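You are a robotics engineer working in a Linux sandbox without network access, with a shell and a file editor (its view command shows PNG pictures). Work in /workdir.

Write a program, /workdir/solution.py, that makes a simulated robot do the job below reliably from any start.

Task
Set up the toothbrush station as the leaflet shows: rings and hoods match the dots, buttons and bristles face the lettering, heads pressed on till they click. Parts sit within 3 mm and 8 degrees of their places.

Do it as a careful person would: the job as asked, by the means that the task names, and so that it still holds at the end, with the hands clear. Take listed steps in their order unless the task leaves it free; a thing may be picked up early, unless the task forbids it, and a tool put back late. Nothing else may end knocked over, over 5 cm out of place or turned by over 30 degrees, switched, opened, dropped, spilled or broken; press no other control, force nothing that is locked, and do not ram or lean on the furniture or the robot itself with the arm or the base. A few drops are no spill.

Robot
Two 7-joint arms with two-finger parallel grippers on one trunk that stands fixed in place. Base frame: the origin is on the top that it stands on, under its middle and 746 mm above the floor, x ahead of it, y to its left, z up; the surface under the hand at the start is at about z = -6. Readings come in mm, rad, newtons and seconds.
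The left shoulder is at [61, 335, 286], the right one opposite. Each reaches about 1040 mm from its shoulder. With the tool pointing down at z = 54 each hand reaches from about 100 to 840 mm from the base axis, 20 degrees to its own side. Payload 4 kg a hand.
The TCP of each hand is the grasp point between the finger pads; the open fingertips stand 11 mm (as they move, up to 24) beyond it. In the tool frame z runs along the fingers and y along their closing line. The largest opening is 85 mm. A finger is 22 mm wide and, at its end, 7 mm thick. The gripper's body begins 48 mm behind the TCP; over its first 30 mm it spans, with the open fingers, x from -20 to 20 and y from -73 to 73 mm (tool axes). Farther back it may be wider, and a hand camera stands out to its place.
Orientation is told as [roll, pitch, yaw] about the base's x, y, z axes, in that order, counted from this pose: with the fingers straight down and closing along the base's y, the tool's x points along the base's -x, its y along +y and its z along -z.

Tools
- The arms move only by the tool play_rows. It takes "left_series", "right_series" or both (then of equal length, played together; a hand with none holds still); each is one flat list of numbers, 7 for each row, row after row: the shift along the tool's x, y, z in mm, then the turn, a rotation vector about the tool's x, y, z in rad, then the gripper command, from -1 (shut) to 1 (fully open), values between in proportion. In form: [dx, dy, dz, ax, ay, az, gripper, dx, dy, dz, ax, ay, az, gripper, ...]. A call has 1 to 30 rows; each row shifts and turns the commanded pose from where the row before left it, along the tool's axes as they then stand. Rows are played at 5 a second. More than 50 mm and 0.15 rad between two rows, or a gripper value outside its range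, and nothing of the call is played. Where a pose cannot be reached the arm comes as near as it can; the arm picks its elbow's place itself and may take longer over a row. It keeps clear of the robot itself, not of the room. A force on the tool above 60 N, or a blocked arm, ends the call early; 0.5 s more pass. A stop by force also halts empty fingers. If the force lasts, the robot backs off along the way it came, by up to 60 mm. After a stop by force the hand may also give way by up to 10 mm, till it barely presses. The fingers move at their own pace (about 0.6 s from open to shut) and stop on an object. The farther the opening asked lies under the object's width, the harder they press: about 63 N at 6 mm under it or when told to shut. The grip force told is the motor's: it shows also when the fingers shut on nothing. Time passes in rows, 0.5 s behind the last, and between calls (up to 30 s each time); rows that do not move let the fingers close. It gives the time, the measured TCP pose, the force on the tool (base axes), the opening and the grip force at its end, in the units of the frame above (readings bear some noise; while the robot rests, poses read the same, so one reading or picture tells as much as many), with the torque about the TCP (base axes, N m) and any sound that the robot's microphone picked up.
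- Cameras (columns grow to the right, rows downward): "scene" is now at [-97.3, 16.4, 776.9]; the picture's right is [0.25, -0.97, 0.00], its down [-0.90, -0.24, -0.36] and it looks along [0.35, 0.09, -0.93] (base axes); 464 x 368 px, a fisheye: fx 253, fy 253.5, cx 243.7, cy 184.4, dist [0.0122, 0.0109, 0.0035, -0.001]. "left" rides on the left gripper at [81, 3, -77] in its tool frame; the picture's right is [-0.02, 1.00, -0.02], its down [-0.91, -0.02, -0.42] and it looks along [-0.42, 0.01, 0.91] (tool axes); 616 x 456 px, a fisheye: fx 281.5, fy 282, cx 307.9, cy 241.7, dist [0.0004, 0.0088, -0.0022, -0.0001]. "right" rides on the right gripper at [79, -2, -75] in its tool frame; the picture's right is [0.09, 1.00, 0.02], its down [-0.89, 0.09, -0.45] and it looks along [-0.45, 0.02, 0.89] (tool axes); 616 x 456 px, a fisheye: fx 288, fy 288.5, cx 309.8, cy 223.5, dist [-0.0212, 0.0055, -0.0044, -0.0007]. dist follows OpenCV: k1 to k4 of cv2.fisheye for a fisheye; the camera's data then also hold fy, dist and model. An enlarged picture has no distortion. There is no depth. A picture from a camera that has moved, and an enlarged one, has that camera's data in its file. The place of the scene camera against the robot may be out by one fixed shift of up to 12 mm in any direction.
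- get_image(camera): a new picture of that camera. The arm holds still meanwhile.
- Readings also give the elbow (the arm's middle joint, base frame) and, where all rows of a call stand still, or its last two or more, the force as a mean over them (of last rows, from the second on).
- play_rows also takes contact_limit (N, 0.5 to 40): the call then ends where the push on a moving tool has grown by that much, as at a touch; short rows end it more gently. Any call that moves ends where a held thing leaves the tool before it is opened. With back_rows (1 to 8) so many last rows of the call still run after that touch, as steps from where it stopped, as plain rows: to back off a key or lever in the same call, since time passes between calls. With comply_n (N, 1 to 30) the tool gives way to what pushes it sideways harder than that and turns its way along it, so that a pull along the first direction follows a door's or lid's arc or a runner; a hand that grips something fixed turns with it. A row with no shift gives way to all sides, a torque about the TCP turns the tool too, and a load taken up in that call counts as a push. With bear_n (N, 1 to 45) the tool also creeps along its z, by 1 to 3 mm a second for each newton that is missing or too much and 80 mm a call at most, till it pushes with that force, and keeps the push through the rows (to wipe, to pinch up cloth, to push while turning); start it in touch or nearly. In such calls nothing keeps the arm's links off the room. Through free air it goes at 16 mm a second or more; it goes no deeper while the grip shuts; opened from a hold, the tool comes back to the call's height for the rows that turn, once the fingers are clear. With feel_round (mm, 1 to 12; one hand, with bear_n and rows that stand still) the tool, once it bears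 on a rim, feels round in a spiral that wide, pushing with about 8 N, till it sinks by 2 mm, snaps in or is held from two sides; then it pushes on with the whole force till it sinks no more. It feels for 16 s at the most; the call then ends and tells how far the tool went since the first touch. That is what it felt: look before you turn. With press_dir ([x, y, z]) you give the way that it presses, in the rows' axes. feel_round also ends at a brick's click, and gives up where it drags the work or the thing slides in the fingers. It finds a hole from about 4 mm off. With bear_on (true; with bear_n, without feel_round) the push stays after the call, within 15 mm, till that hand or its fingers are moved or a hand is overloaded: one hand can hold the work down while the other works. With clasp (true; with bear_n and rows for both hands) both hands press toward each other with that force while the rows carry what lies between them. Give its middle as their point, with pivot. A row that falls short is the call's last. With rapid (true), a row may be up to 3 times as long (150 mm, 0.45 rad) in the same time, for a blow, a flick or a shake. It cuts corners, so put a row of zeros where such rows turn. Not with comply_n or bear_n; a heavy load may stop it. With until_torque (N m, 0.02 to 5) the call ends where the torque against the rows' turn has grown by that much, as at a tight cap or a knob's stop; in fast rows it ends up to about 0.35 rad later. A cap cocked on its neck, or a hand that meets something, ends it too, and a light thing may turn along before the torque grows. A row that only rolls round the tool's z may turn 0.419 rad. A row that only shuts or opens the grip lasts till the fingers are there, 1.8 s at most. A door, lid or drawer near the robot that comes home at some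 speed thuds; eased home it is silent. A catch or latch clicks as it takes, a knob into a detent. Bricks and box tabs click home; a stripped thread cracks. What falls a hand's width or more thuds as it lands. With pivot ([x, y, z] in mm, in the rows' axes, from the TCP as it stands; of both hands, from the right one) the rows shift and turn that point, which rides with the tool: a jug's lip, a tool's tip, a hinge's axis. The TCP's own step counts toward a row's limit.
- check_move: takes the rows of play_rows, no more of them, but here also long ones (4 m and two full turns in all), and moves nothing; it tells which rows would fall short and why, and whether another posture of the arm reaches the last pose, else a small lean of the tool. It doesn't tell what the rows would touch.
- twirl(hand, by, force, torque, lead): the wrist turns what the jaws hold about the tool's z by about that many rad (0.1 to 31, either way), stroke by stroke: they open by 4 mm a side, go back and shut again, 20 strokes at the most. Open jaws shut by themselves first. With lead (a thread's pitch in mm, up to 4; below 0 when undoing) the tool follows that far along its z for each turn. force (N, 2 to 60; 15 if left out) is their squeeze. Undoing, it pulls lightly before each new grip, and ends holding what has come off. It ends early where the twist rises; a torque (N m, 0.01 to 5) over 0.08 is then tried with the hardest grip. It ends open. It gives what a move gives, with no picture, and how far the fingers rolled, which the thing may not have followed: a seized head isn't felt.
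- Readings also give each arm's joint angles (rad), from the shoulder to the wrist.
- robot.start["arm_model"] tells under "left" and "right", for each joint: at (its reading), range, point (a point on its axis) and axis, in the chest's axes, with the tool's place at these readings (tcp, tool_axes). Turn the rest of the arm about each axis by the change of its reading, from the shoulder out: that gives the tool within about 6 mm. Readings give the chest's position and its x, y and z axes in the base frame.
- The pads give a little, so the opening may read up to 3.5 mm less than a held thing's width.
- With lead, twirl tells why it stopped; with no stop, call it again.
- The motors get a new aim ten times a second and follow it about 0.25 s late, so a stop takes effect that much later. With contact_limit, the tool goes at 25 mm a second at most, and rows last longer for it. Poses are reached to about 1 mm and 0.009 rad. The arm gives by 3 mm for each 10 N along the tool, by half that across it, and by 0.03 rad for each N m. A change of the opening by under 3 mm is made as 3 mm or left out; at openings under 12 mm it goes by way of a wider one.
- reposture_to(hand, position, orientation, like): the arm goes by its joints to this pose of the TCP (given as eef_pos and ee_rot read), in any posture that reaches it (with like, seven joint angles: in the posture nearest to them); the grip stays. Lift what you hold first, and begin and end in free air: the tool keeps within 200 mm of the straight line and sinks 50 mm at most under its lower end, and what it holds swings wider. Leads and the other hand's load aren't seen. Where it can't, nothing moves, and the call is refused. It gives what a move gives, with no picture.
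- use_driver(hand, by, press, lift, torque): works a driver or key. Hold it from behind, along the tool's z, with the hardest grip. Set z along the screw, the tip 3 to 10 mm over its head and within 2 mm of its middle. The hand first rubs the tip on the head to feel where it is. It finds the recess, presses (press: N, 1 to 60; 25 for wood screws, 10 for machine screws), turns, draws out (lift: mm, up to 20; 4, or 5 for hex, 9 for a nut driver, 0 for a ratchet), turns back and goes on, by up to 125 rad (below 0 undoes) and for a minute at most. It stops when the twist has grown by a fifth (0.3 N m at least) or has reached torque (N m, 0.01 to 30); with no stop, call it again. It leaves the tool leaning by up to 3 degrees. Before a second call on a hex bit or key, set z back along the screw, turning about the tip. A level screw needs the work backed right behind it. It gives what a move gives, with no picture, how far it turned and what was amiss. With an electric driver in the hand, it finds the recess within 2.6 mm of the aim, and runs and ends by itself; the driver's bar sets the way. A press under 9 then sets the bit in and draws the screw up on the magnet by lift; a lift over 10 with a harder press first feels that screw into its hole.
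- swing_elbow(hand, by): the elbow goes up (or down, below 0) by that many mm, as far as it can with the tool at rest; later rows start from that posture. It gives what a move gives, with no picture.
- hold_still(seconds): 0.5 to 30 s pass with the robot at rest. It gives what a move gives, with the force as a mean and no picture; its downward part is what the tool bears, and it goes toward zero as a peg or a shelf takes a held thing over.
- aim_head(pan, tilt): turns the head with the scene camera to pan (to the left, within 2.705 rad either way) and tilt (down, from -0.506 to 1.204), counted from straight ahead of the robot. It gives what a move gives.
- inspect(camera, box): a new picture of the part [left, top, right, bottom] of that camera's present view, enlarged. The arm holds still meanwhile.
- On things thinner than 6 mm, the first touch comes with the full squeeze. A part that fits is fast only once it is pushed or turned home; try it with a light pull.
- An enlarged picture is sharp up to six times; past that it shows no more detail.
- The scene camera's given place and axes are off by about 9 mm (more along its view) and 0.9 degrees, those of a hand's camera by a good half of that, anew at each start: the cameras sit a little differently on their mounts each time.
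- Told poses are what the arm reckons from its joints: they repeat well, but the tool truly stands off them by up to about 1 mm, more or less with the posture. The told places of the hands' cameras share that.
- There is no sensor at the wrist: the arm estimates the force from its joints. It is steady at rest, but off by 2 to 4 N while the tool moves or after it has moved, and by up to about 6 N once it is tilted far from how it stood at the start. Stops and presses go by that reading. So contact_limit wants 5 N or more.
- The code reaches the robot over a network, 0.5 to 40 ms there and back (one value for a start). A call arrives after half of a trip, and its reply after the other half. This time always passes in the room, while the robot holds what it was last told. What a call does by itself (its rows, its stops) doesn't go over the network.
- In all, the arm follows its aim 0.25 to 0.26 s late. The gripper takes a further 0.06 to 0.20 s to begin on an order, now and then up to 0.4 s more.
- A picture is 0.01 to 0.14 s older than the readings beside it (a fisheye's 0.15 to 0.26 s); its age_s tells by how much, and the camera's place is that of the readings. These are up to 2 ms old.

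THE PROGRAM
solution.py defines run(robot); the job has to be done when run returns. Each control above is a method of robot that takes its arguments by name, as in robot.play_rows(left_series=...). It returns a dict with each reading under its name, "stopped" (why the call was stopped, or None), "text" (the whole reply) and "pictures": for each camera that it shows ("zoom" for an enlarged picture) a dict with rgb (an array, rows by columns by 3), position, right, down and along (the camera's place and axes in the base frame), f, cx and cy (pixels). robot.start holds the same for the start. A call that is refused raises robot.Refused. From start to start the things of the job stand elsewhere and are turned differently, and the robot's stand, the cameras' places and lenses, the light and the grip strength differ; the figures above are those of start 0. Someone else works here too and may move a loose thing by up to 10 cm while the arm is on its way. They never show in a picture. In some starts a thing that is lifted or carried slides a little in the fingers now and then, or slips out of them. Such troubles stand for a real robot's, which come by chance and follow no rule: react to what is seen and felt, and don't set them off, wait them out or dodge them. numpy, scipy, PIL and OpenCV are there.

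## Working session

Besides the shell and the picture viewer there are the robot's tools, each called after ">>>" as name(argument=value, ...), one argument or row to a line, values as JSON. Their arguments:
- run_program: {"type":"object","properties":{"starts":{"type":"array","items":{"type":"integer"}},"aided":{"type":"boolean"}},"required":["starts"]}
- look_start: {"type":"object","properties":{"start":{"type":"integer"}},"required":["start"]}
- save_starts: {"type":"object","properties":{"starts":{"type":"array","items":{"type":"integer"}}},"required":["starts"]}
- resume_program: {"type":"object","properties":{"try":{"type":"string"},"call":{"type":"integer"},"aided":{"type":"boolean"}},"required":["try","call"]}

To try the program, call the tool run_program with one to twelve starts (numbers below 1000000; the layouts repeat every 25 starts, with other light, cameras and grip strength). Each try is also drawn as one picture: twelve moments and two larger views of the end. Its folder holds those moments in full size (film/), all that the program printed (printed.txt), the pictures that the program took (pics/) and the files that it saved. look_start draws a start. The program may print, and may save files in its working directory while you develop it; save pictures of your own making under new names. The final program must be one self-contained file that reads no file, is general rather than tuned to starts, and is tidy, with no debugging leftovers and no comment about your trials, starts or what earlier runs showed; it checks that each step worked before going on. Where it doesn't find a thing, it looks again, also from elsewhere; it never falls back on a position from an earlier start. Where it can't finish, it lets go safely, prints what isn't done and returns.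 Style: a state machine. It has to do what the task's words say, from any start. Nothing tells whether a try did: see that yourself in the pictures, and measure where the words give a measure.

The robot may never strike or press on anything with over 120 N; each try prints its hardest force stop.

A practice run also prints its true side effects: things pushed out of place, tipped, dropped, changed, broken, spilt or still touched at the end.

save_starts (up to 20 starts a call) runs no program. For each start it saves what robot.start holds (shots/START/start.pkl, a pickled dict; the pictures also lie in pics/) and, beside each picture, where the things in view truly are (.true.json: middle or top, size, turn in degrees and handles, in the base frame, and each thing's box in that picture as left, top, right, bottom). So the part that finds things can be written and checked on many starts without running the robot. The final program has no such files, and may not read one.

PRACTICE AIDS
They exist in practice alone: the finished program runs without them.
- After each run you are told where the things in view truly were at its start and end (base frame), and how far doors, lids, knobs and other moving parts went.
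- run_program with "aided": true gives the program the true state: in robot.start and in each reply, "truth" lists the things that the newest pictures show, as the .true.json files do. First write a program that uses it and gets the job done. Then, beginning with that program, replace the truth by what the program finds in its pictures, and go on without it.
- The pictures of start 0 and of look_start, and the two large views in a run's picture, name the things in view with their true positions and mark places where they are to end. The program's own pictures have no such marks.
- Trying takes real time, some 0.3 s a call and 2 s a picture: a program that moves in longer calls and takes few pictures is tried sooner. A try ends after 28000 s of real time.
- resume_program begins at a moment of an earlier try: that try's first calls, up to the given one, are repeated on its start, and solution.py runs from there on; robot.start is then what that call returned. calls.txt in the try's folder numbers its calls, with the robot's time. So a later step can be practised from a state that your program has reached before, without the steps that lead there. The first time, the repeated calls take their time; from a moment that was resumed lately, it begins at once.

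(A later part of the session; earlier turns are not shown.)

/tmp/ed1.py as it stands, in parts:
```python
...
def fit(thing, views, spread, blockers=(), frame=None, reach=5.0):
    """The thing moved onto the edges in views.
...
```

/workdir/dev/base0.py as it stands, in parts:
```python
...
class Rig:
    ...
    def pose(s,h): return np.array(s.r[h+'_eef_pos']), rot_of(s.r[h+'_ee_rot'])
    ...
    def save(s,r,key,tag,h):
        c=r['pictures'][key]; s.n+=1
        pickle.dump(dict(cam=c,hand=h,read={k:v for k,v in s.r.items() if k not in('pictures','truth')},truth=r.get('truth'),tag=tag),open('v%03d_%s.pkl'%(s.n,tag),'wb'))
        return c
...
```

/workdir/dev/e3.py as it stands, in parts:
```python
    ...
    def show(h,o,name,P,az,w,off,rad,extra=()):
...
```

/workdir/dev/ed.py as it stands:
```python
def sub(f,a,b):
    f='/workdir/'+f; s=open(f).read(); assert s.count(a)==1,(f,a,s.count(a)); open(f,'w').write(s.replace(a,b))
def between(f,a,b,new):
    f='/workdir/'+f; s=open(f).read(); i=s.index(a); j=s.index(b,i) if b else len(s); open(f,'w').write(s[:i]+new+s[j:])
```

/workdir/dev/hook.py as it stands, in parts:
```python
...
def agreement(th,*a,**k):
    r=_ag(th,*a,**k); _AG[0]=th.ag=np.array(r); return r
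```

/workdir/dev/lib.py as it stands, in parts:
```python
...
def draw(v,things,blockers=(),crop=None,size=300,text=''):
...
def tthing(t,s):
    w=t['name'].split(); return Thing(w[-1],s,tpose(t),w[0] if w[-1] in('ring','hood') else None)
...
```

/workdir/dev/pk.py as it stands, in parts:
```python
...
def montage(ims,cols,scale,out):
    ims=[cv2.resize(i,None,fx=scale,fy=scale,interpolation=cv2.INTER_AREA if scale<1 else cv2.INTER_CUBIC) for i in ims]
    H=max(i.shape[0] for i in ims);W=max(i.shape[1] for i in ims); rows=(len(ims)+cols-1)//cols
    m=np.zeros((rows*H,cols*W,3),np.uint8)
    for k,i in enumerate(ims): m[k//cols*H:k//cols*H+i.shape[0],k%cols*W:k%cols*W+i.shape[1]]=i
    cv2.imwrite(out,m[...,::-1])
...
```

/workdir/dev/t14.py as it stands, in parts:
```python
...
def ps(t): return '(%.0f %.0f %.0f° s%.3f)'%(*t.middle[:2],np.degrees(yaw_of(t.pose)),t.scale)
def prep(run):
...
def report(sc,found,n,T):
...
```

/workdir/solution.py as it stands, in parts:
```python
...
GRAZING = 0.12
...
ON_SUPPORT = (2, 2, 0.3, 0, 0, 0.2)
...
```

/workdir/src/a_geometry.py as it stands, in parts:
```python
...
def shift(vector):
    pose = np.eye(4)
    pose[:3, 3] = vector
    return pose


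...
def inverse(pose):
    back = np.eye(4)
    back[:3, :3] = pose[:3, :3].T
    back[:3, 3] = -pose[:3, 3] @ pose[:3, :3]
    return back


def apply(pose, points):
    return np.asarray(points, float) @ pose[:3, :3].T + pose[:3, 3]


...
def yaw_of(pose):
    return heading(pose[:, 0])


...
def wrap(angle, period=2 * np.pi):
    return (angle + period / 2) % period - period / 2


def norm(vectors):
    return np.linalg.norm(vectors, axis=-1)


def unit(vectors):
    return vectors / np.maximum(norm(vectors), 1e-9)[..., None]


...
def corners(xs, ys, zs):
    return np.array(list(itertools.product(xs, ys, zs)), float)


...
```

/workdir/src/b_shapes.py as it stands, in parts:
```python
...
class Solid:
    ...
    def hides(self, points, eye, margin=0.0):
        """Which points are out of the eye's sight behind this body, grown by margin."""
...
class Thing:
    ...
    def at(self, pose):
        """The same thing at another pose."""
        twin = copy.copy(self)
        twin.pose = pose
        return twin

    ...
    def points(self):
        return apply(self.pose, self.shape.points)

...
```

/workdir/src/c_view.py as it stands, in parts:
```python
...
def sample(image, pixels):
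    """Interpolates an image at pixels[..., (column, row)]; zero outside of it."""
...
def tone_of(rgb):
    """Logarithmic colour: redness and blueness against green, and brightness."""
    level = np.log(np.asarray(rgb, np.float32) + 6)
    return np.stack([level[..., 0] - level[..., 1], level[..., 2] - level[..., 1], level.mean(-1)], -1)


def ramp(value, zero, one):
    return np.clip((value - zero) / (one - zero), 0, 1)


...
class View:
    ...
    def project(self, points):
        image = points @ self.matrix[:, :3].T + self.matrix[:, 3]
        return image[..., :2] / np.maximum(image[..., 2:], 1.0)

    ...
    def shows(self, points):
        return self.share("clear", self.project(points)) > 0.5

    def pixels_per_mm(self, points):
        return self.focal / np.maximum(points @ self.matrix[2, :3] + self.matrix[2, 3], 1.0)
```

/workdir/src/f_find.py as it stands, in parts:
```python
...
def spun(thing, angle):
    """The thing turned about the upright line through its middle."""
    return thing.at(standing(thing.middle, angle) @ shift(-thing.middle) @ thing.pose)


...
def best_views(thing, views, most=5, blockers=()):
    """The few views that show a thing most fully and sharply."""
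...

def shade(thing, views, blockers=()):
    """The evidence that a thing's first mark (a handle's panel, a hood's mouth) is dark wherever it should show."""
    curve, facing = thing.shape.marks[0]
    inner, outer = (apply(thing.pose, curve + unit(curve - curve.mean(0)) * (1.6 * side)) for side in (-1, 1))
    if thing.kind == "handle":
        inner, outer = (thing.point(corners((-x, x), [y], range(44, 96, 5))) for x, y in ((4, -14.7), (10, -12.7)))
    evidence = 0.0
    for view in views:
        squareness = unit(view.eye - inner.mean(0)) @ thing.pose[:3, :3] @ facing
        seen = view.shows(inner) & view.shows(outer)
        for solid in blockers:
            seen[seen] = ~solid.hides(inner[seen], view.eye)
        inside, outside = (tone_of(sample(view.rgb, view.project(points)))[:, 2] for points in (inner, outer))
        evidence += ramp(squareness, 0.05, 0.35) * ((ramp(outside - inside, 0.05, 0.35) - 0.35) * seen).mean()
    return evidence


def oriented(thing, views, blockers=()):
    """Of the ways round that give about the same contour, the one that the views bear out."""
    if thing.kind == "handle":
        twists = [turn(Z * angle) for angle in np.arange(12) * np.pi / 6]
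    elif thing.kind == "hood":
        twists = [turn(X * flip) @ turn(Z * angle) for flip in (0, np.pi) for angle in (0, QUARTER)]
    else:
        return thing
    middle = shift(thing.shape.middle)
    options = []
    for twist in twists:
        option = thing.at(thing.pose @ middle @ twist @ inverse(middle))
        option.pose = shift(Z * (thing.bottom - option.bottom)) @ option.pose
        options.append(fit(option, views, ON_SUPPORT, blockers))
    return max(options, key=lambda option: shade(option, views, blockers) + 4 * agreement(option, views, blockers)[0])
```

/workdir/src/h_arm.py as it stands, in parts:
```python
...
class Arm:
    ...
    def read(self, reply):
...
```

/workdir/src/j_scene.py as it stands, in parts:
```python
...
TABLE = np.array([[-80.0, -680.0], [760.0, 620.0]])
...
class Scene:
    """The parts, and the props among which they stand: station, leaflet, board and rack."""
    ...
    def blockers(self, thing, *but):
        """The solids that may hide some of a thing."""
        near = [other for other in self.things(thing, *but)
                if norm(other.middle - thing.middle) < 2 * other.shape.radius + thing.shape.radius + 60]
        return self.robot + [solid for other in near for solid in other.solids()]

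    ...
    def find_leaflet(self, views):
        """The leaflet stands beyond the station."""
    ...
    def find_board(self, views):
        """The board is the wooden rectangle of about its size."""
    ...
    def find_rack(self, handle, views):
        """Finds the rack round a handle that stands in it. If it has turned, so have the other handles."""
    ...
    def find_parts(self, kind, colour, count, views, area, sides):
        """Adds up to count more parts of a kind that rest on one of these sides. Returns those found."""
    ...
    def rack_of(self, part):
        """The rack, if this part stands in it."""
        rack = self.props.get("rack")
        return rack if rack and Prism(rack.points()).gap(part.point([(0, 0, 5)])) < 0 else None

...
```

```bash
cd /workdir && cat dev/hook.py dev/lib.py dev/t14.py res.sh lg.sh calls.sh rep.sh; cat dev/show.py dev/ed.py
```

```text
import pickle,time
_LOG=open('log.txt','w'); _N=[0,0]
np.set_printoptions(precision=2,suppress=True,linewidth=200)
def log(*a): print(*a,file=_LOG,flush=True)
class Spy:
    def __init__(s,robot):
        s._r=robot; s.start=robot.start; s.Refused=robot.Refused; s.truth=robot.start.get('truth')
    def __getattr__(s,k):
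        f=getattr(s._r,k)
        def g(**kw):
            try: r=f(**kw)
            except s.Refused as e:
                log('   REFUSED',k,e); raise
            _N[0]+=1; s.last=r
            if r.get('pictures'): s.truth=r.get('truth')
            h=kw.get('hand') or ('left' if 'left_series' in kw else 'right')
            ex=[l for l in r['text'].split('\n') if l and not l.startswith(('t:','left_','right_','chest','head pan','left joints','right joints'))]
            if h+'_eef_pos' in r:
                o={a:b for a,b in kw.items() if 'series' not in a and a not in('position','orientation','like','hand')}
                log('   #%d %.1f'%(_N[0],r['t']),k[:4],len(kw.get(h+'_series',[]))//7,o or '',h[0],r[h+'_eef_pos'],r[h+'_ee_rot'],'F',r[h+'_ft_force'],'Tz',r[h+'_ft_torque'][2],'o',r[h+'_opening'],r[h+'_gripper_force'],'q',np.round(r[h+'_joint angles'],1).tolist(),r['stopped'] or '',ex or '')
            elif k=='check_move' and 'every row' not in r['text']: log('   #%d'%_N[0],r['text'][:400])
            return r
        return g
_look=Arm.look
def _spy_look(self,points):
    v=_look(self,points); r=self.robot.last; c=dict(r['pictures']['zoom']); v.number=_N[0]
    c['rgb']=cv2.imencode('.png',c['rgb'])[1]
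    pickle.dump(dict(cam=c,hand=self.name,pose=self.pose,opening=self.opening,truth=r.get('truth'),correction=self.camera.correction,bias=self.camera.bias,white=self.camera.white,tag=getattr(self,'tag','')),open('v%04d.pkl'%_N[0],'wb'))
    log('   look #%d'%_N[0],getattr(self,'tag',''))
    return v
Arm.look=_spy_look
def _ps(P): return '(%.1f %.1f %.1f | %.1f° lean %.1f°)'%(*P[:3,3],np.degrees(yaw_of(P)),np.degrees(lean_of(P)))
_J=[None]
def _vs(th):
    c=[t for t in (_J[0].robot.truth or []) if t['name'].endswith(str(th))]
    if not c: return ''
    t=min(c,key=lambda t:norm(th.middle-t['centre']))
    if norm(th.middle-t['centre'])>20 and th.kind in('head','handle','beaker'): return ''
    return ' TRUTH-err %s %.1f° tilt %s'%(np.round(th.middle-t['centre'],1),np.degrees(wrap(yaw_of(th.pose)-np.radians(t['yaw']),2*np.pi/SYMMETRY[th.kind]))*(SYMMETRY[th.kind]<3),t['tilt'])
def _wrap(name):
    f=getattr(Job,name)
    def g(self):
        _J[0]=self
        for a in self.arms: a.tag=name.upper()+(' '+self.move.part.kind if self.move else '')
        log('>>',name.upper(),'#%d'%_N[0]); t=time.process_time()
        H=self.held; P=None if H is None else self.place; I=[(s,s.part) for s in self.seats if s.part and not s.inspected]
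        try: r=f(self)
        except Exception as e: log('!! EXC',name,'#%d'%_N[0],type(e).__name__,[l for l in str(e).split('\n') if not l.startswith(('t:','left_','right_','chest','head pan','left joints','right joints'))]); raise
        m=self.move
        if name in('survey','search'):
            for th in self.scene.things() if self.scene else (): log(' =',th,_ps(th.pose),'%.3f'%th.scale,_vs(th))
            if self.scene and self.missing(): log('!! missing',dict(self.missing()))
        if name=='choose' and m: log('==','#%d'%_N[0],m.part,'' if self.seat else 'DETOUR !!',m.arm.name,'cost %.1f'%m.cost,'tilt %.2f %.2f'%(np.pi-lean_of(m.pick),np.pi-lean_of(m.goal@m.grasp)),'w %.1f'%m.width,m.opening,'grasp',m.grasp[:3,3],_ps(m.part.pose),'cpu %.1f'%(time.process_time()-t))
        if name=='aim':
            D=self.held; log(' * aim',m.part,'foot',(D-H)[:3,3],'rot',np.degrees(rotvec(D@inverse(H))),_AG[0],_vs(m.part),'goal',(self.goal-m.goal)[:3,3])
        if name in('insert','press'): log(' *',name,m.part,(m.arm.pose-P)[:3,3],r.name,'clicks',m.arm.clicks)
        if name=='inspect':
            for s,p in I:
                G=s.goal(self.scene.station); log(' * inspect',p,'OK' if s.part else 'BAD !!',p.middle-p.at(G).middle,'%.1f° lean %.1f°'%(np.degrees(wrap(yaw_of(p.pose)-yaw_of(G),2*np.pi/SYMMETRY[p.kind])),np.degrees(lean_of(p.pose))),getattr(p,'ag',0),_vs(p))
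        if r.name in('SEARCH','RECOVER','SURVEY') and name!='prepare' or (name,r.name) in(('verify','INSPECT'),('insert','AIM'),('approach','CHOOSE')): log('!!',name,'->',r.name,'#%d'%_N[0],m and m.part,[str(p) for p in self.lost])
        if name in('choose','aim','press','inspect','search','recover'):
            R=self.robot; self.robot=None
            for a in self.arms: a.robot=None
            try: open('job%04d_%s.pkl'%(_N[0],r.name),'wb').write(_dumps(self))
            finally:
                self.robot=R
                for a in self.arms: a.robot=R
        return r
    setattr(Job,name,g)
import io
class _P(pickle.Pickler):
    def persistent_id(s,o):
        if isinstance(o,type) and globals().get(o.__name__) is o: return o.__name__
class _U(pickle.Unpickler):
    def persistent_load(s,n): return globals()[n]
def _dumps(o): b=io.BytesIO(); _P(b).dump(o); return b.getvalue()
if 'Job' in globals():
    for _s in State:
        if hasattr(Job,_s.name.lower()): _wrap(_s.name.lower())
    _track=Scene.track
    def _tr(self,th,*a,**k):
        P=th.pose; r=_track(self,th,*a,**k); log(' * track',th,r,(th.pose-P)[:3,3],'%.1f°'%np.degrees(wrap(yaw_of(th.pose)-yaw_of(P))),_AG[0],_vs(th)); return r
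    Scene.track=_tr
if 'run' in globals(): run2=run
def run(robot):
    robot=Spy(robot); t0=time.time()
    try: run2(robot)
    except Exception:
        import traceback; print(traceback.format_exc()[-700:]); log(traceback.format_exc())
    log('wall',time.time()-t0,'cpu',time.process_time())
def load_job(robot,path):
    j=_U(open('/workdir/runs/'+path,'rb')).load(); j.robot=robot
    for a in j.arms: a.robot=robot; a.read(robot.start); a.aim=a.pose if norm((a.aim-a.pose)[:3,3])>14 else a.aim
    _N[0]=int(path.split('job')[-1][:4])
    return j
_play=Arm.play
def _pl(self,rows,goal,**o):
    r=_play(self,rows,goal,**o)
    if norm(np.array(rows).ravel())>0: log('     err',self.name[0],self.tag.replace(' ','_'),len(rows),'feel' if o else 'move',int(r),*np.round((self.pose-goal)[:3,3],1),*np.round(rotvec(self.pose@inverse(goal))*1000))
    return r
Arm.play=_pl
_AG=[0]; _ag=agreement
def agreement(th,*a,**k):
    r=_ag(th,*a,**k); _AG[0]=th.ag=np.array(r); return r
import glob,pickle,sys,time
sys.path.insert(0,'/workdir/dev')
for _f in sorted(glob.glob('/workdir/src/*.py')): exec(compile(open(_f).read(),_f,'exec'))
from pk import montage
np.set_printoptions(precision=2,suppress=True,linewidth=200)
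def raw(run):
    return [pickle.load(open(f,'rb')) for f in sorted(glob.glob(f'/workdir/runs/{run}/v*.pkl'))]
def survey(i):
    V=raw(f'007_start{i}')[:36]; cams={}
    for v in V:
        if 'dist' in v['cam']: cams.setdefault(v['hand'],Camera(v['hand'],v['cam']))
    views=[]
    for v in V:
        if 'dist' not in v['cam']:
            w=View(cams[v['hand']],v['cam']); w.tag=v['tag']; w.read=v['read']; views.append(w)
    truth={}
    for v in V:
        for t in v['truth']: truth[(t['name'],tuple(np.round(np.array(t['centre'])/6)))]=t
    T=[]
    for t in truth.values():
        if not any(u['name']==t['name'] and norm(np.array(u['centre'])-t['centre'])<4 for u in T): T.append(t)
    return cams,views,T
_C={}
def load(run,tags=None,nums=None):
    out=[]
    for f in sorted(glob.glob(f'/workdir/runs/{run}/v*.pkl')):
        n=int(f[-8:-4])
        if nums is not None and n not in nums: continue
        d=pickle.load(open(f,'rb'))
        if tags is not None and not any(t in d['tag'] for t in tags): continue
        d['cam']['rgb']=cv2.imdecode(d['cam']['rgb'],1)
        c=Camera.__new__(Camera); c.name=d['hand']; c.correction=d['correction']; c.white=d['white']; c.bias=d.get('bias',np.zeros(3))
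        v=View(c,d['cam'],[s.moved(d['pose']) for s in finger_solids(round(d['opening']))]); v.raw=d['cam']['rgb']; v.tag=d['tag']; v.number=n; v.truth=d['truth']; v.tool=d['pose']; v.opening=d['opening']; out.append(v)
    return out
def label(im,t):
    im=np.ascontiguousarray(im); cv2.putText(im,t,(5,24),0,0.8,(255,255,0),2); return im
def gain(im): return np.clip(im*(200/np.percentile(im,99)),0,255).astype(np.uint8)
def draw(v,things,blockers=(),crop=None,size=300,text=''):
    im=gain(v.raw); k=1; o=np.zeros(2)
    if crop is not None:
        u=v.project(crop); c=(u.min(0)+u.max(0))/2; h=np.ptp(u,axis=0).max()*0.6+6; k=size/(2*h); o=c-h
    else: k=size/im.shape[0]
    im=cv2.warpAffine(v.raw,np.array([[k,0,-o[0]*k],[0,k,-o[1]*k]]),(size,size),flags=cv2.INTER_LINEAR); im=gain(im)
    for t in things:
        e=contour(t,v,blockers)
        for u,p in zip((v.project(e.points)-o)*k,e.painted): cv2.circle(im,tuple((u*8).round().astype(int).tolist()),6,(255,0,255) if p else(0,255,255),-1,cv2.LINE_AA,3)
    cv2.putText(im,text,(3,14),0,0.45,(255,255,0),1); return im
def tpose(t): return standing([t['centre'][0],t['centre'][1],t['foot_top_z'][0]],np.radians(t['yaw']))@shift((0,1.75*('head' in t['name']),0))
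def tthing(t,s):
    w=t['name'].split(); return Thing(w[-1],s,tpose(t),w[0] if w[-1] in('ring','hood') else None)
def tri(obs):
    A=np.zeros((3,3)); b=np.zeros(3)
    for v,u in obs:
        d=unit(v.pose[:3,:3]@np.r_[(np.array(u)-v.centre)/v.focal,1]); M=np.eye(3)-np.outer(d,d); A+=M; b+=M@v.eye
    return np.linalg.solve(A,b)
def onz(v,u,z):
    d=v.pose[:3,:3]@np.r_[(np.array(u)-v.centre)/v.focal,1]; return v.eye+d*(z-v.eye[2])/d[2]
class _U(pickle.Unpickler):
    def persistent_load(s,n): return globals()[n]
def job(run,n): return _U(open(glob.glob(f'/workdir/runs/{run}/job{n:04d}_*.pkl')[0],'rb')).load()
from lib import *
def ps(t): return '(%.0f %.0f %.0f° s%.3f)'%(*t.middle[:2],np.degrees(yaw_of(t.pose)),t.scale)
def prep(run):
    V=load(run,['wide','tile','cal','SURVEY','CALIBRATE'],range(130)); cams={}
    for v in V: v.camera=cams.setdefault(v.camera.name,v.camera)
    st=next(s for s in(find_station(v,28) for v in V[::-1]) if s)
    for r in(20,5): S=read_dots(V,st,r); st,e=fit_cameras(S,st)
    balance(V,st); T=[]
    for v in V:
        for t in v.truth or []:
            if not any(u['name']==t['name'] and norm(np.array(u['centre'])-t['centre'])<4 for u in T): T.append(t)
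    print(run,len(V),len(S),'%.2f'%e,st.pose[:3,3],'%.3f'%st.scale,[t['foot_top_z'][0] for t in T if 'timer' in t['name']],dot_colours(S))
    return V,T,st
def report(sc,found,n,T):
    out=[]
    for g in found:
        c=[tthing(t,g.scale) for t in T if t['name'].endswith(str(g))]
        if not c: out.append('?'); continue
        t=min(c,key=lambda t:norm(g.middle-t.middle))
        out.append('%.1f'%norm(g.middle-t.middle)+('/%.0f°'%np.degrees(wrap(yaw_of(g.pose)-yaw_of(t.pose),2*np.pi/SYMMETRY[g.kind])) if SYMMETRY[g.kind]<3 else '')+('L%.1f'%lean_of(g.pose) if lean_of(g.pose)>.2 else ''))
    rest=[r for r,t in sc.rated if all(norm(t.middle-g.middle)>13 for g in found)]
    return ' '.join(out)+' %.2f>%.2f'%(min([r for r,t in sc.rated if t in found]+[9]),max(rest+[0]))+(' MISSING' if len(found)<n else '')
if __name__=='__main__':
  for run in sys.argv[1:]:
    V,T,st=prep(run); sc=Scene(st,[(61,335,286),(61,-335,286)]); t0=time.time()
    sc.find_leaflet(V); sc.find_board(V); print('leaflet',ps(sc.props['leaflet']),'board',(sc.props['board'].scale*(110,75,0))[:2],end=' | ')
    for kind,col,n in[('handle',None,4),('beaker',None,2),('timer',None,1),('tray',None,1),('head',None,4)]+[(k,c,1) for k in('hood','ring') for c in('red','yellow','green','blue')]:
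        f=sc.find_parts(kind,col,n,V,TABLE,(-Z,*SIDES[kind]) if kind=='hood' else(-Z,)); print(col or '',kind,report(sc,f,n,T),end=' |')
        if kind=='handle': sc.find_rack(f[0],V); print('rack',ps(sc.props['rack']),[bool(sc.rack_of(h)) for h in f],end='')
    print(' %.0fs'%(time.time()-t0))
#!/bin/bash
# res.sh RUN CALL [number of CHOOSE states to run]
cd /workdir; f=$(ls runs/$1/job$(printf %04d $2)_*.pkl | head -1); echo "RESUME='${f#runs/}'; LIMIT=${3:-999}" > /tmp/r.py; cat /tmp/r.py
python build.py /tmp/r.py dev/resume.py dev/hook.py; rm -f log.txt
#!/bin/bash
# lg.sh RUN [width]: short log
grep -E '^( \*|==|!!|wall)|REFUSED' /workdir/runs/$1/log.txt | cut -c1-${2:-200}
#!/bin/bash
# calls.sh RUN FROM TO
awk -v a=$2 -v b=$3 '{ if (match($0,/#[0-9]+/)) n=substr($0,RSTART+1,RLENGTH-1)+0; if (n>=a && n<=b) print }' /workdir/runs/$1/log.txt | grep -v '^     err' | grep -v '^ =' | cut -c1-${4:-200}
#!/bin/bash
cd /workdir; for d in runs/$1*; do echo "## $d: $(tail -n 3 $d/printed.txt | cut -c1-200)"; grep -E '!!|^wall|REFUSED' $d/log.txt | cut -c1-${2:-220} | head -${3:-25}; done
from lib import *
a=sys.argv; nums=[int(x) for x in a[4:] if x.isdigit()] or None; tags=[x for x in a[4:] if not x.isdigit()] or None
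montage([label(gain(v.raw),f'{v.number} {v.tag}') for v in load(a[1],tags,nums)],int(a[2]),float(a[3]),'/workdir/pics/a.png')
def sub(f,a,b):
    f='/workdir/'+f; s=open(f).read(); assert s.count(a)==1,(f,a,s.count(a)); open(f,'w').write(s.replace(a,b))
def between(f,a,b,new):
    f='/workdir/'+f; s=open(f).read(); i=s.index(a); j=s.index(b,i) if b else len(s); open(f,'w').write(s[:i]+new+s[j:])
```

```bash
cd /workdir/dev && python - <<'E'
from ed import *
sub('dev/hook.py',"if name in('survey','search'):","if name in('find','search'):")
sub('dev/hook.py',"'' if self.seat else 'DETOUR !!'","'' if self.seat else 'TWIST' if self.scene.rack_of(m.part.at(m.goal)) else 'DETOUR !!'")
sub('dev/hook.py',"if name=='choose' and m:","if name=='choose' and r.name=='APPROACH':")
E
cat > t15.py <<'E'
from t14 import *
run=sys.argv[1]
V,T,st=prep(run); sc=Scene(st,[(61,335,286),(61,-335,286)])
sc.find_leaflet(V); sc.find_board(V)
f=sc.find_parts('handle',None,4,V,TABLE,(-Z,)); print(report(sc,f,4,T))
ims=[]
for h in f:
    t=min([tthing(t,h.scale) for t in T if 'handle' in t['name']],key=lambda t:norm(t.middle-h.middle))
    vs=best_views(h,V,10,sc.robot); B=sc.blockers(h)
    print(ps(h),ps(t),'facing',[round(float(unit(t.middle-v.eye)@t.pose[:3,1]),2) for v in vs], [round(float(v.pixels_per_mm(t.middle)),1) for v in vs])
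    t=t.at(shift(h.middle-t.middle)@t.pose); t2=fit(t,vs,ON_SUPPORT,B)
    for g in(h,t,t2): print('   ',ps(g),'shade %.2f'%shade(g,vs,B),agreement(g,vs,B))
    v=max(vs,key=lambda v:unit(t.middle-v.eye)@t.pose[:3,1])
    ims+=[draw(v,[g],B,h.points(),300) for g in(h,t)]
montage(ims,4,1,'/workdir/pics/a.png')
E
python t15.py 025_start31
```

```text
025_start31 55 47 0.25 [278.56 -67.98  -1.06] 0.950 [0.0] ('red', 'yellow', 'green', 'blue')
2.8/-0° 1.5/-2° 1.8/30° 2.3/27° 0.84>0.33
(162 178 12° s0.950) (163 176 12° s0.950) facing [0.26, -0.65, 0.26, 0.61, 0.26, 0.2, -0.65, -0.65, 0.61, 0.2] [1.9, 1.8, 1.9, 0.8, 0.7, 0.7, 0.7, 1.7, 2.1, 1.9]
    (162 178 12° s0.950) shade 1.74 (np.float64(0.7370984881420987), np.float32(0.6352942))
    (162 178 12° s0.950) shade 1.74 (np.float64(0.7394826979964064), np.float32(0.6349983))
    (162 178 12° s0.950) shade 1.74 (np.float64(0.7382280311236603), np.float32(0.63606375))
(220 326 -81° s0.950) (221 325 -79° s0.950) facing [0.2, 0.07, 0.07, -0.57, 0.07, 0.2, -0.57, 0.2, -0.57, 0.07] [1.9, 1.7, 1.8, 1.9, 0.7, 0.7, 0.7, 1.9, 2.0, 1.8]
    (220 326 -81° s0.950) shade 0.00 (np.float64(0.7691309703789104), np.float32(0.73264754))
    (220 326 -79° s0.950) shade -0.03 (np.float64(0.7642997041802577), np.float32(0.7292797))
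    (220 326 -82° s0.950) shade 0.01 (np.float64(0.7559071911073333), np.float32(0.731395))
(182 227 -89° s0.950) (182 226 -119° s0.950) facing [-0.18, -0.18, 0.33, 0.33, -0.59, -0.18, -0.59, 0.33, -0.3, -0.59] [1.9, 1.9, 1.8, 1.7, 0.9, 0.7, 0.7, 0.7, 0.8, 1.9]
    (182 227 -89° s0.950) shade 0.00 (np.float64(0.7151501830915921), np.float32(0.72270304))
    (182 227 -119° s0.950) shade 0.18 (np.float64(0.7500397991767536), np.float32(0.72285146))
    (182 227 -120° s0.950) shade -0.20 (np.float64(0.7459978302336278), np.float32(0.7186094))
(201 277 -76° s0.950) (202 275 -103° s0.950) facing [-0.06, -0.06, 0.21, 0.21, -0.06, 0.21, -0.47, -0.58, -0.47, -0.58] [1.9, 1.9, 1.8, 1.7, 0.7, 0.7, 0.7, 2.0, 1.9, 0.9]
    (201 277 -76° s0.950) shade -0.20 (np.float64(0.6854929646162433), np.float32(0.67576027))
    (201 277 -103° s0.950) shade 0.16 (np.float64(0.7069710652358441), np.float32(0.6888282))
    (201 277 -107° s0.950) shade -0.30 (np.float64(0.7147360968375315), np.float32(0.68879396))
```

View /workdir/pics/a.png

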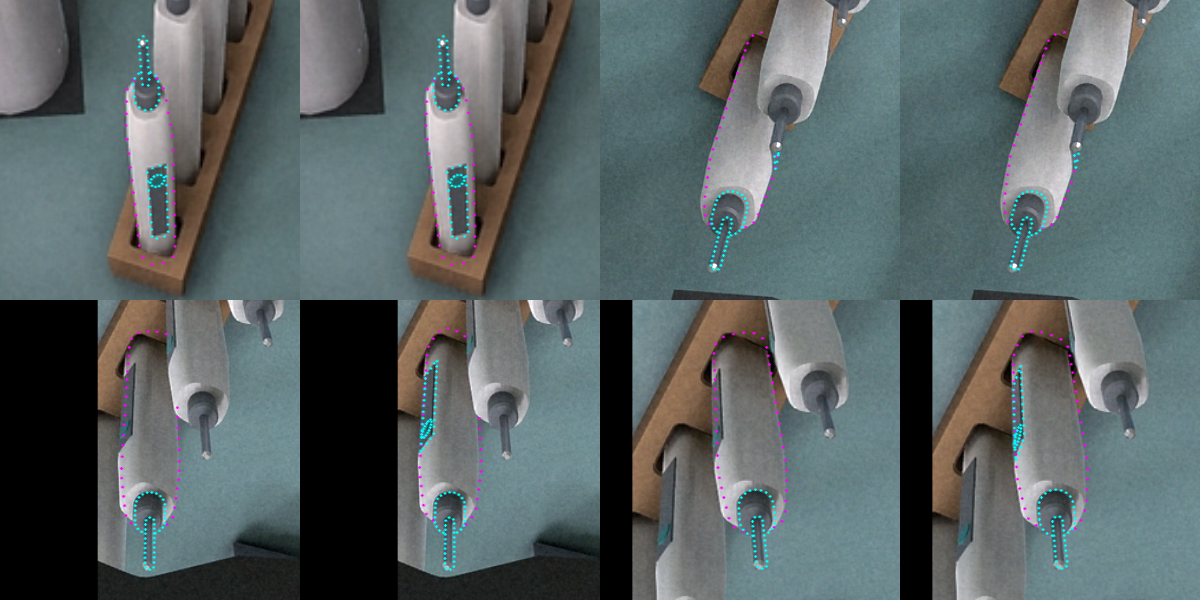

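```bash
cd /workdir/dev && cat b10.py; ls ../runs | tr '\n' ' '
```

```text
from lib import *
import lib
RUNS=['025_start31','025_start26','025_start29','025_start25','025_start30','025_start27']
def err(th,T):
    t=min(T,key=lambda t:norm(th.middle-t['centre']))
    return np.degrees(wrap(yaw_of(th.pose)-np.radians(t['yaw']))) if norm(th.middle-t['centre'])<8 and t['tilt']<2 else np.nan
E=collections.defaultdict(list); A=collections.defaultdict(list); ims=[]
if 'nomark' in sys.argv: SHAPES['handle'].marks.pop()
for run in RUNS:
    J=sorted(int(f.split('job')[-1][:4]) for f in glob.glob(f'/workdir/runs/{run}/job*'))
    L=[(int(l.split('#')[1].split()[0]),l.split(None,2)[2].strip()) for l in open(f'/workdir/runs/{run}/log.txt') if 'look #' in l and len(l.split())>2]
    groups=[]
    for (n,t),(m,u) in zip(L,L[1:]):
        if t==u=='APPROACH handle' and m-n==2: groups.append(('app',[n,m]))
        if t=='VERIFY handle': groups.append(('ver',[n]))
        if t.startswith('INSPECT') and u.startswith('INSPECT') and 200<n<420: groups.append(('ins',[n,m]))
    for name,nums in groups[:22]:
        V=load(run,None,nums); S=job(run,max(n for n in J if n<=nums[0]) if name!='ver' else min(n for n in J if n>=nums[0])).scene
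        T=[t for t in V[-1].truth if 'handle' in t['name'] and t['tilt']<2]
        if not T: continue
        ths=[tthing(t,S.station.scale) for t in T]
        ths=[t for t in ths if norm(t.middle-S.station.middle)<130] if name=='ins' else [min(ths,key=lambda t:norm(V[-1].project(t.middle)-V[-1].size/2))]
        for th in ths:
            p=min(S.parts,key=lambda p:norm(p.middle-th.middle)); B=S.blockers(th,p)
            for d in(-0.12,0.12):
                g=fit(spun(th,d).at(shift((1,-1,0))@spun(th,d).pose),V,IN_SEAT if name=='ins' else NEARBY,B)
                front=max(unit(g.middle-v.eye)@g.pose[:3,1] for v in V)>0.24
                E[name,front].append(err(g,T)); A[name].append(agreement(g,V,B)[0])
                if abs(err(g,T))>6.2 and sum(n==name for n,_ in ims)<4: ims.append((name,draw(V[-1],[g],B,crop=g.points(),size=300,text=f'{name} {err(g,T):.0f}')))
for k,e in E.items():
    e=np.array(e); print(k,len(e),'rms %.1f mean %.1f'%(np.sqrt(np.nanmean(e**2)),np.nanmean(e)),np.sort(abs(e))[-6:].round(1))
print({k:np.round([np.mean(a),np.min(a)],2) for k,a in A.items()}); montage([i for _,i in ims],4,1,'/workdir/pics/a.png')
002_start3 003_start3 004_start3 005_start3 007_start0 007_start1 007_start2 007_start3 007_start4 007_start5 007_start6 007_start7 007_start8 007_start9 008_start2 008_start7 009_start0 009_start1 009_start2 009_start27 009_start3 009_start5 010_start2 010_start7 010_start8 011_start7 012_start7 013_start7 014_start7 016_start26 016_start30 017_start26 017_start28 018_start26 019_start26 020_start26 021_start28 022_start28 023_start25 023_start27 023_start28 024_start28 025_start25 025_start26 025_start27 025_start29 025_start30 025_start31 026_start31 
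```

```bash
cd /workdir/dev && cat > b11.py <<'E'
from t14 import *
import os
def shade2(thing, views, blockers=()):
    curve, facing = thing.shape.marks[0]
    inner, outer = (curve + unit(curve - curve.mean(0)) * (1.6 * side) for side in (-1, 1))
    evidence = 0.0
    for view in views:
        sight = unit(apply(inverse(thing.pose), view.eye) - curve.mean(0))
        if sight @ facing < GRAZING:
            continue
        if thing.kind == "handle":
            inner, outer = (corners([x * np.sign(sight[0])], [y], range(40, 84, 4)) * thing.scale for x, y in ((2, -14.7), (10.5, -11.5)))
        pose = fit(thing, [view], (1, 1, 0.5, 0, 0, 0), blockers, reach=3).pose if REG else thing.pose
        i,o=apply(pose,inner),apply(pose,outer)
        seen = view.shows(i) & view.shows(o)
        for solid in blockers:
            seen[seen] = ~solid.hides(i[seen], view.eye)
        inside, outside = (tone_of(sample(view.rgb, view.project(points)))[:, 2] for points in (i, o))
        evidence += ramp(sight@facing, 0.05, 0.35) * ((ramp(outside - inside, 0.05, 0.35) - 0.35) * seen).mean()
    return evidence
R=collections.defaultdict(list); rng=np.random.default_rng(1)
for run in ['025_start%d'%i for i in(25,26,27,29,30,31)]:
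    V,T,st=prep(run); sc=Scene(st,[(61,335,286),(61,-335,286)]); sc.find_board(V)
    f=sc.find_parts('handle',None,4,V,TABLE,(-Z,)); sc.find_rack(f[0],V)
    for h in f:
        t=min([tthing(t,h.scale) for t in T if 'handle' in t['name']],key=lambda t:norm(t.middle-h.middle))
        vs=best_views(h,V,10,sc.robot); B=sc.blockers(h)
        fac=np.array([unit(t.middle-v.eye)@t.pose[:3,1] for v in vs])
        for lim in sorted({9,*[round(x+.02,2) for x in fac.round(1)+.04 if x<0.45 and x<fac.max()-.05 and x>0]}):
            ws=[v for v,x in zip(vs,fac) if x<lim]
            if len(ws)<4: continue
            a=rng.uniform(0,1)
            O=[fit(spun(h,a+k*np.pi/6),ws,ON_SUPPORT,B) for k in range(12)]
            A=np.array([agreement(o,ws,B)[0] for o in O]); E=np.degrees(wrap(np.array([yaw_of(o.pose) for o in O])-yaw_of(t.pose)))
            row=[]
            for name,fn,REG in(('old',shade,0),('new',shade2,0),('reg',shade2,1)):
                S=np.array([fn(o,ws,B) for o in O]); row.append(E[(S+4*A).argmax()])
            R[0].append([fac[fac<lim].max(),len(ws)]+row)
R=np.array(R[0]); R=R[R[:,0].argsort()]; print(R[(np.abs(R[:,2:]).max(1)>5)].round(2)); print(len(R), (R[:,0]<.45).sum())
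E
time python b11.py
```

```text
025_start25 54 47 0.15 [294.1   -9.44  -5.63] 1.030 [-6.0] ('red', 'yellow', 'green', 'blue')
025_start26 54 50 0.15 [ 276.99 -155.46   -2.7 ] 1.006 [-2.0] ('red', 'yellow', 'green', 'blue')
025_start27 54 53 0.16 [267.92 -85.74  -9.92] 0.969 [-10.0] ('red', 'yellow', 'green', 'blue')
025_start29 53 48 0.12 [310.   -31.56  -5.43] 0.954 [-5.0] ('red', 'yellow', 'green', 'blue')
025_start30 53 48 0.16 [285.79  20.8   -5.73] 0.946 [-5.0] ('red', 'yellow', 'green', 'blue')
025_start31 55 47 0.25 [278.56 -67.98  -1.06] 0.950 [0.0] ('red', 'yellow', 'green', 'blue')
[[  -0.05    6.    -12.18  -12.18  -12.18]
 [  -0.04    7.      5.9  -115.1  -115.1 ]
 [  -0.04    5.    -23.5   -23.5   -23.5 ]
 [   0.      7.      3.54 -105.82 -105.82]
 [   0.04    5.     -9.79   -9.79   -9.79]
 [   0.07    7.     -5.08   -5.08   -5.08]
 [   0.09    6.     -6.6    -6.6    -6.6 ]
 [   0.09    5.   -171.31    8.69    8.69]
 [   0.11    5.     -0.62  179.38  179.38]
 [   0.12    8.      6.4     6.4     6.4 ]
 [   0.13    6.      5.17    5.17    5.17]
 [   0.15    8.     -0.19   -6.31   -6.31]
 [   0.19    6.   -172.22   -0.4    -0.4 ]
 [   0.2    10.     -4.09  110.68   93.4 ]
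 [   0.2     8.     -5.83    1.62    1.62]
 [   0.21   10.     12.62   -4.     -4.  ]
 [   0.26    8.      0.13  178.78  178.78]
 [   0.26    8.      0.32 -179.27  176.45]
 [   0.3     7.     -6.81   -6.81   -6.81]
 [   0.37    8.   -169.2     1.5     3.62]
 [   0.39    8.      5.02    5.02  -75.63]
 [   0.52    9.      2.01  -69.88  -69.88]]
54 42
real	2m34.690s
user	3m14.497s
sys	0m1.505s
```

```bash
cd /workdir/dev && cat > b12.py <<'E'
from t14 import *
R=[]
for run in ['025_start%d'%i for i in(25,26,27,29,30,31)]:
    V,T,st=prep(run); sc=Scene(st,[(61,335,286),(61,-335,286)]); sc.find_board(V)
    f=sc.find_parts('handle',None,4,V,TABLE,(-Z,)); sc.find_rack(f[0],V)
    for h in f:
        t=min([tthing(t,h.scale) for t in T if 'handle' in t['name']],key=lambda t:norm(t.middle-h.middle)); t=t.at(shift(h.middle-t.middle)@t.pose)
        vs=best_views(h,V,10,sc.robot); B=sc.blockers(h)
        for a in(0,50,90,130,180,-130,-90,-50):
            thing=spun(t,np.radians(a))
            for view in vs:
                sight = unit(apply(inverse(thing.pose), view.eye) - (0,-14,64))
                if -sight[1]<.12: continue
                pose = fit(thing, [view], (1, 1, 0.5, 0, 0, 0), B, reach=3).pose
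                P=[apply(pose,corners([x * np.sign(sight[0])], [y], range(40, 84, 4)) * thing.scale) for x, y in ((2, -14.7), (10, -12),(-10,-12))]
                seen=view.shows(P[0])
                for s in B: seen&=~s.hides(P[0],view.eye)
                if seen.sum()<4: continue
                L=[np.median(tone_of(sample(view.rgb,view.project(p)))[seen,2]) for p in P]
                R.append((a,-sight[1],view.pixels_per_mm(t.middle),L[1]-L[0],L[2]-L[0]))
R=np.array(R); np.save('/tmp/b12.npy',R)
for lo,hi in((.12,.2),(.2,.3),(.3,.45),(.45,1)):
  for z0,z1 in((0,1.2),(1.2,9)):
    m=(R[:,1]>lo)&(R[:,1]<=hi)&(R[:,2]>z0)&(R[:,2]<z1)
    print(lo,z0,'true',np.percentile(R[m&(R[:,0]==0),3],[0,10,50,100]) if (m&(R[:,0]==0)).any() else 0,'false',np.percentile(R[m&(R[:,0]!=0),3],[10,50,90,97,100]))
E
time python b12.py | grep -v ^025
```

```text
0.12 0 true [0.26 0.26 0.28 0.59] false [-0.42 -0.03  0.2   0.24  0.33]
0.12 1.2 true [0.25 0.26 0.26 0.45] false [-0.44 -0.08  0.12  0.24  0.29]
0.2 0 true [0.24 0.28 0.48 0.77] false [-0.55 -0.08  0.11  0.15  0.23]
0.2 1.2 true [-2.25  0.19  0.55  0.77] false [-0.57 -0.1   0.08  0.16  0.2 ]
0.3 0 true [0.31 0.37 0.57 0.98] false [-0.55  0.01  0.17  0.3   0.35]
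0.3 1.2 true [0.3  0.32 0.64 1.03] false [-0.6   0.02  0.18  0.3   0.44]
0.45 0 true [0.37 0.43 0.69 0.95] false [-0.41  0.01  0.21  0.34  0.45]
0.45 1.2 true [0.39 0.43 0.57 0.74] false [-0.25  0.01  0.29  0.44  0.55]
real	1m32.696s
user	1m52.788s
sys	0m1.527s
```

```bash
cd /workdir/dev && python - <<'E'
from ed import *
between('src/f_find.py','def shade(','def oriented(','''def shade(thing, views, blockers=()):
    """The evidence that a thing's first mark (a handle's panel, a hood's mouth) is dark wherever it should show."""
    curve, facing = thing.shape.marks[0]
    probes = [curve + unit(curve - curve.mean(0)) * (1.6 * side) for side in (-1, 1)]
    least, evidence = 0.05, 0.0
    for view in views:
        sight = unit(apply(inverse(thing.pose), view.eye) - curve.mean(0))
        squareness, pose = sight @ facing, thing.pose
        if squareness < GRAZING:
            continue
        if thing.kind == "handle":
            stripes = ((2, -14.7), (10, -12), (-10, -12))[:2 + (squareness > 0.5)]
            probes = [corners([x * np.sign(sight[0])], [y], range(40, 84, 4)) * thing.scale for x, y in stripes]
            least, pose = 0.17, fit(thing, [view], (1, 1, 0.5, 0, 0, 0), blockers, reach=3).pose
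        inner, *outer = apply(pose, probes)
        seen = view.shows(inner) & view.shows(outer[0])
        for solid in blockers:
            seen[seen] = ~solid.hides(inner[seen], view.eye)
        inside, *outside = (tone_of(sample(view.rgb, view.project(points)))[:, 2] for points in (inner, *outer))
        darker = ramp(np.min(outside, 0) - inside, least, least + 0.3)
        evidence += ramp(squareness, 0.05, 0.35) * ((darker - 0.35) * seen).mean()
    return evidence


''')
s=open('b11.py').read()
s=s.replace("(('old',shade,0),('new',shade2,0),('reg',shade2,1))","(('old',shade,0),)")
open('b11.py','w').write(s)
E
time python b11.py | grep -v ^025
```

```text
[[  -0.05    6.    -12.18]
 [  -0.04    7.      5.9 ]
 [  -0.04    5.    -23.5 ]
 [   0.04    5.     -9.79]
 [   0.07    7.     -5.08]
 [   0.09    6.     -6.6 ]
 [   0.09    5.   -170.17]
 [   0.11    5.    179.38]
 [   0.12    8.    -67.65]
 [   0.13    6.      5.17]
 [   0.15    8.     -6.31]
 [   0.2    10.     93.4 ]
 [   0.2     8.     -7.77]
 [   0.21   10.     12.62]
 [   0.3     7.     -6.8 ]
 [   0.33   10.     41.03]
 [   0.39    8.      5.02]
 [   0.52    9.      5.99]]
54 42
real	2m43.363s
user	3m24.134s
sys	0m1.586s
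```

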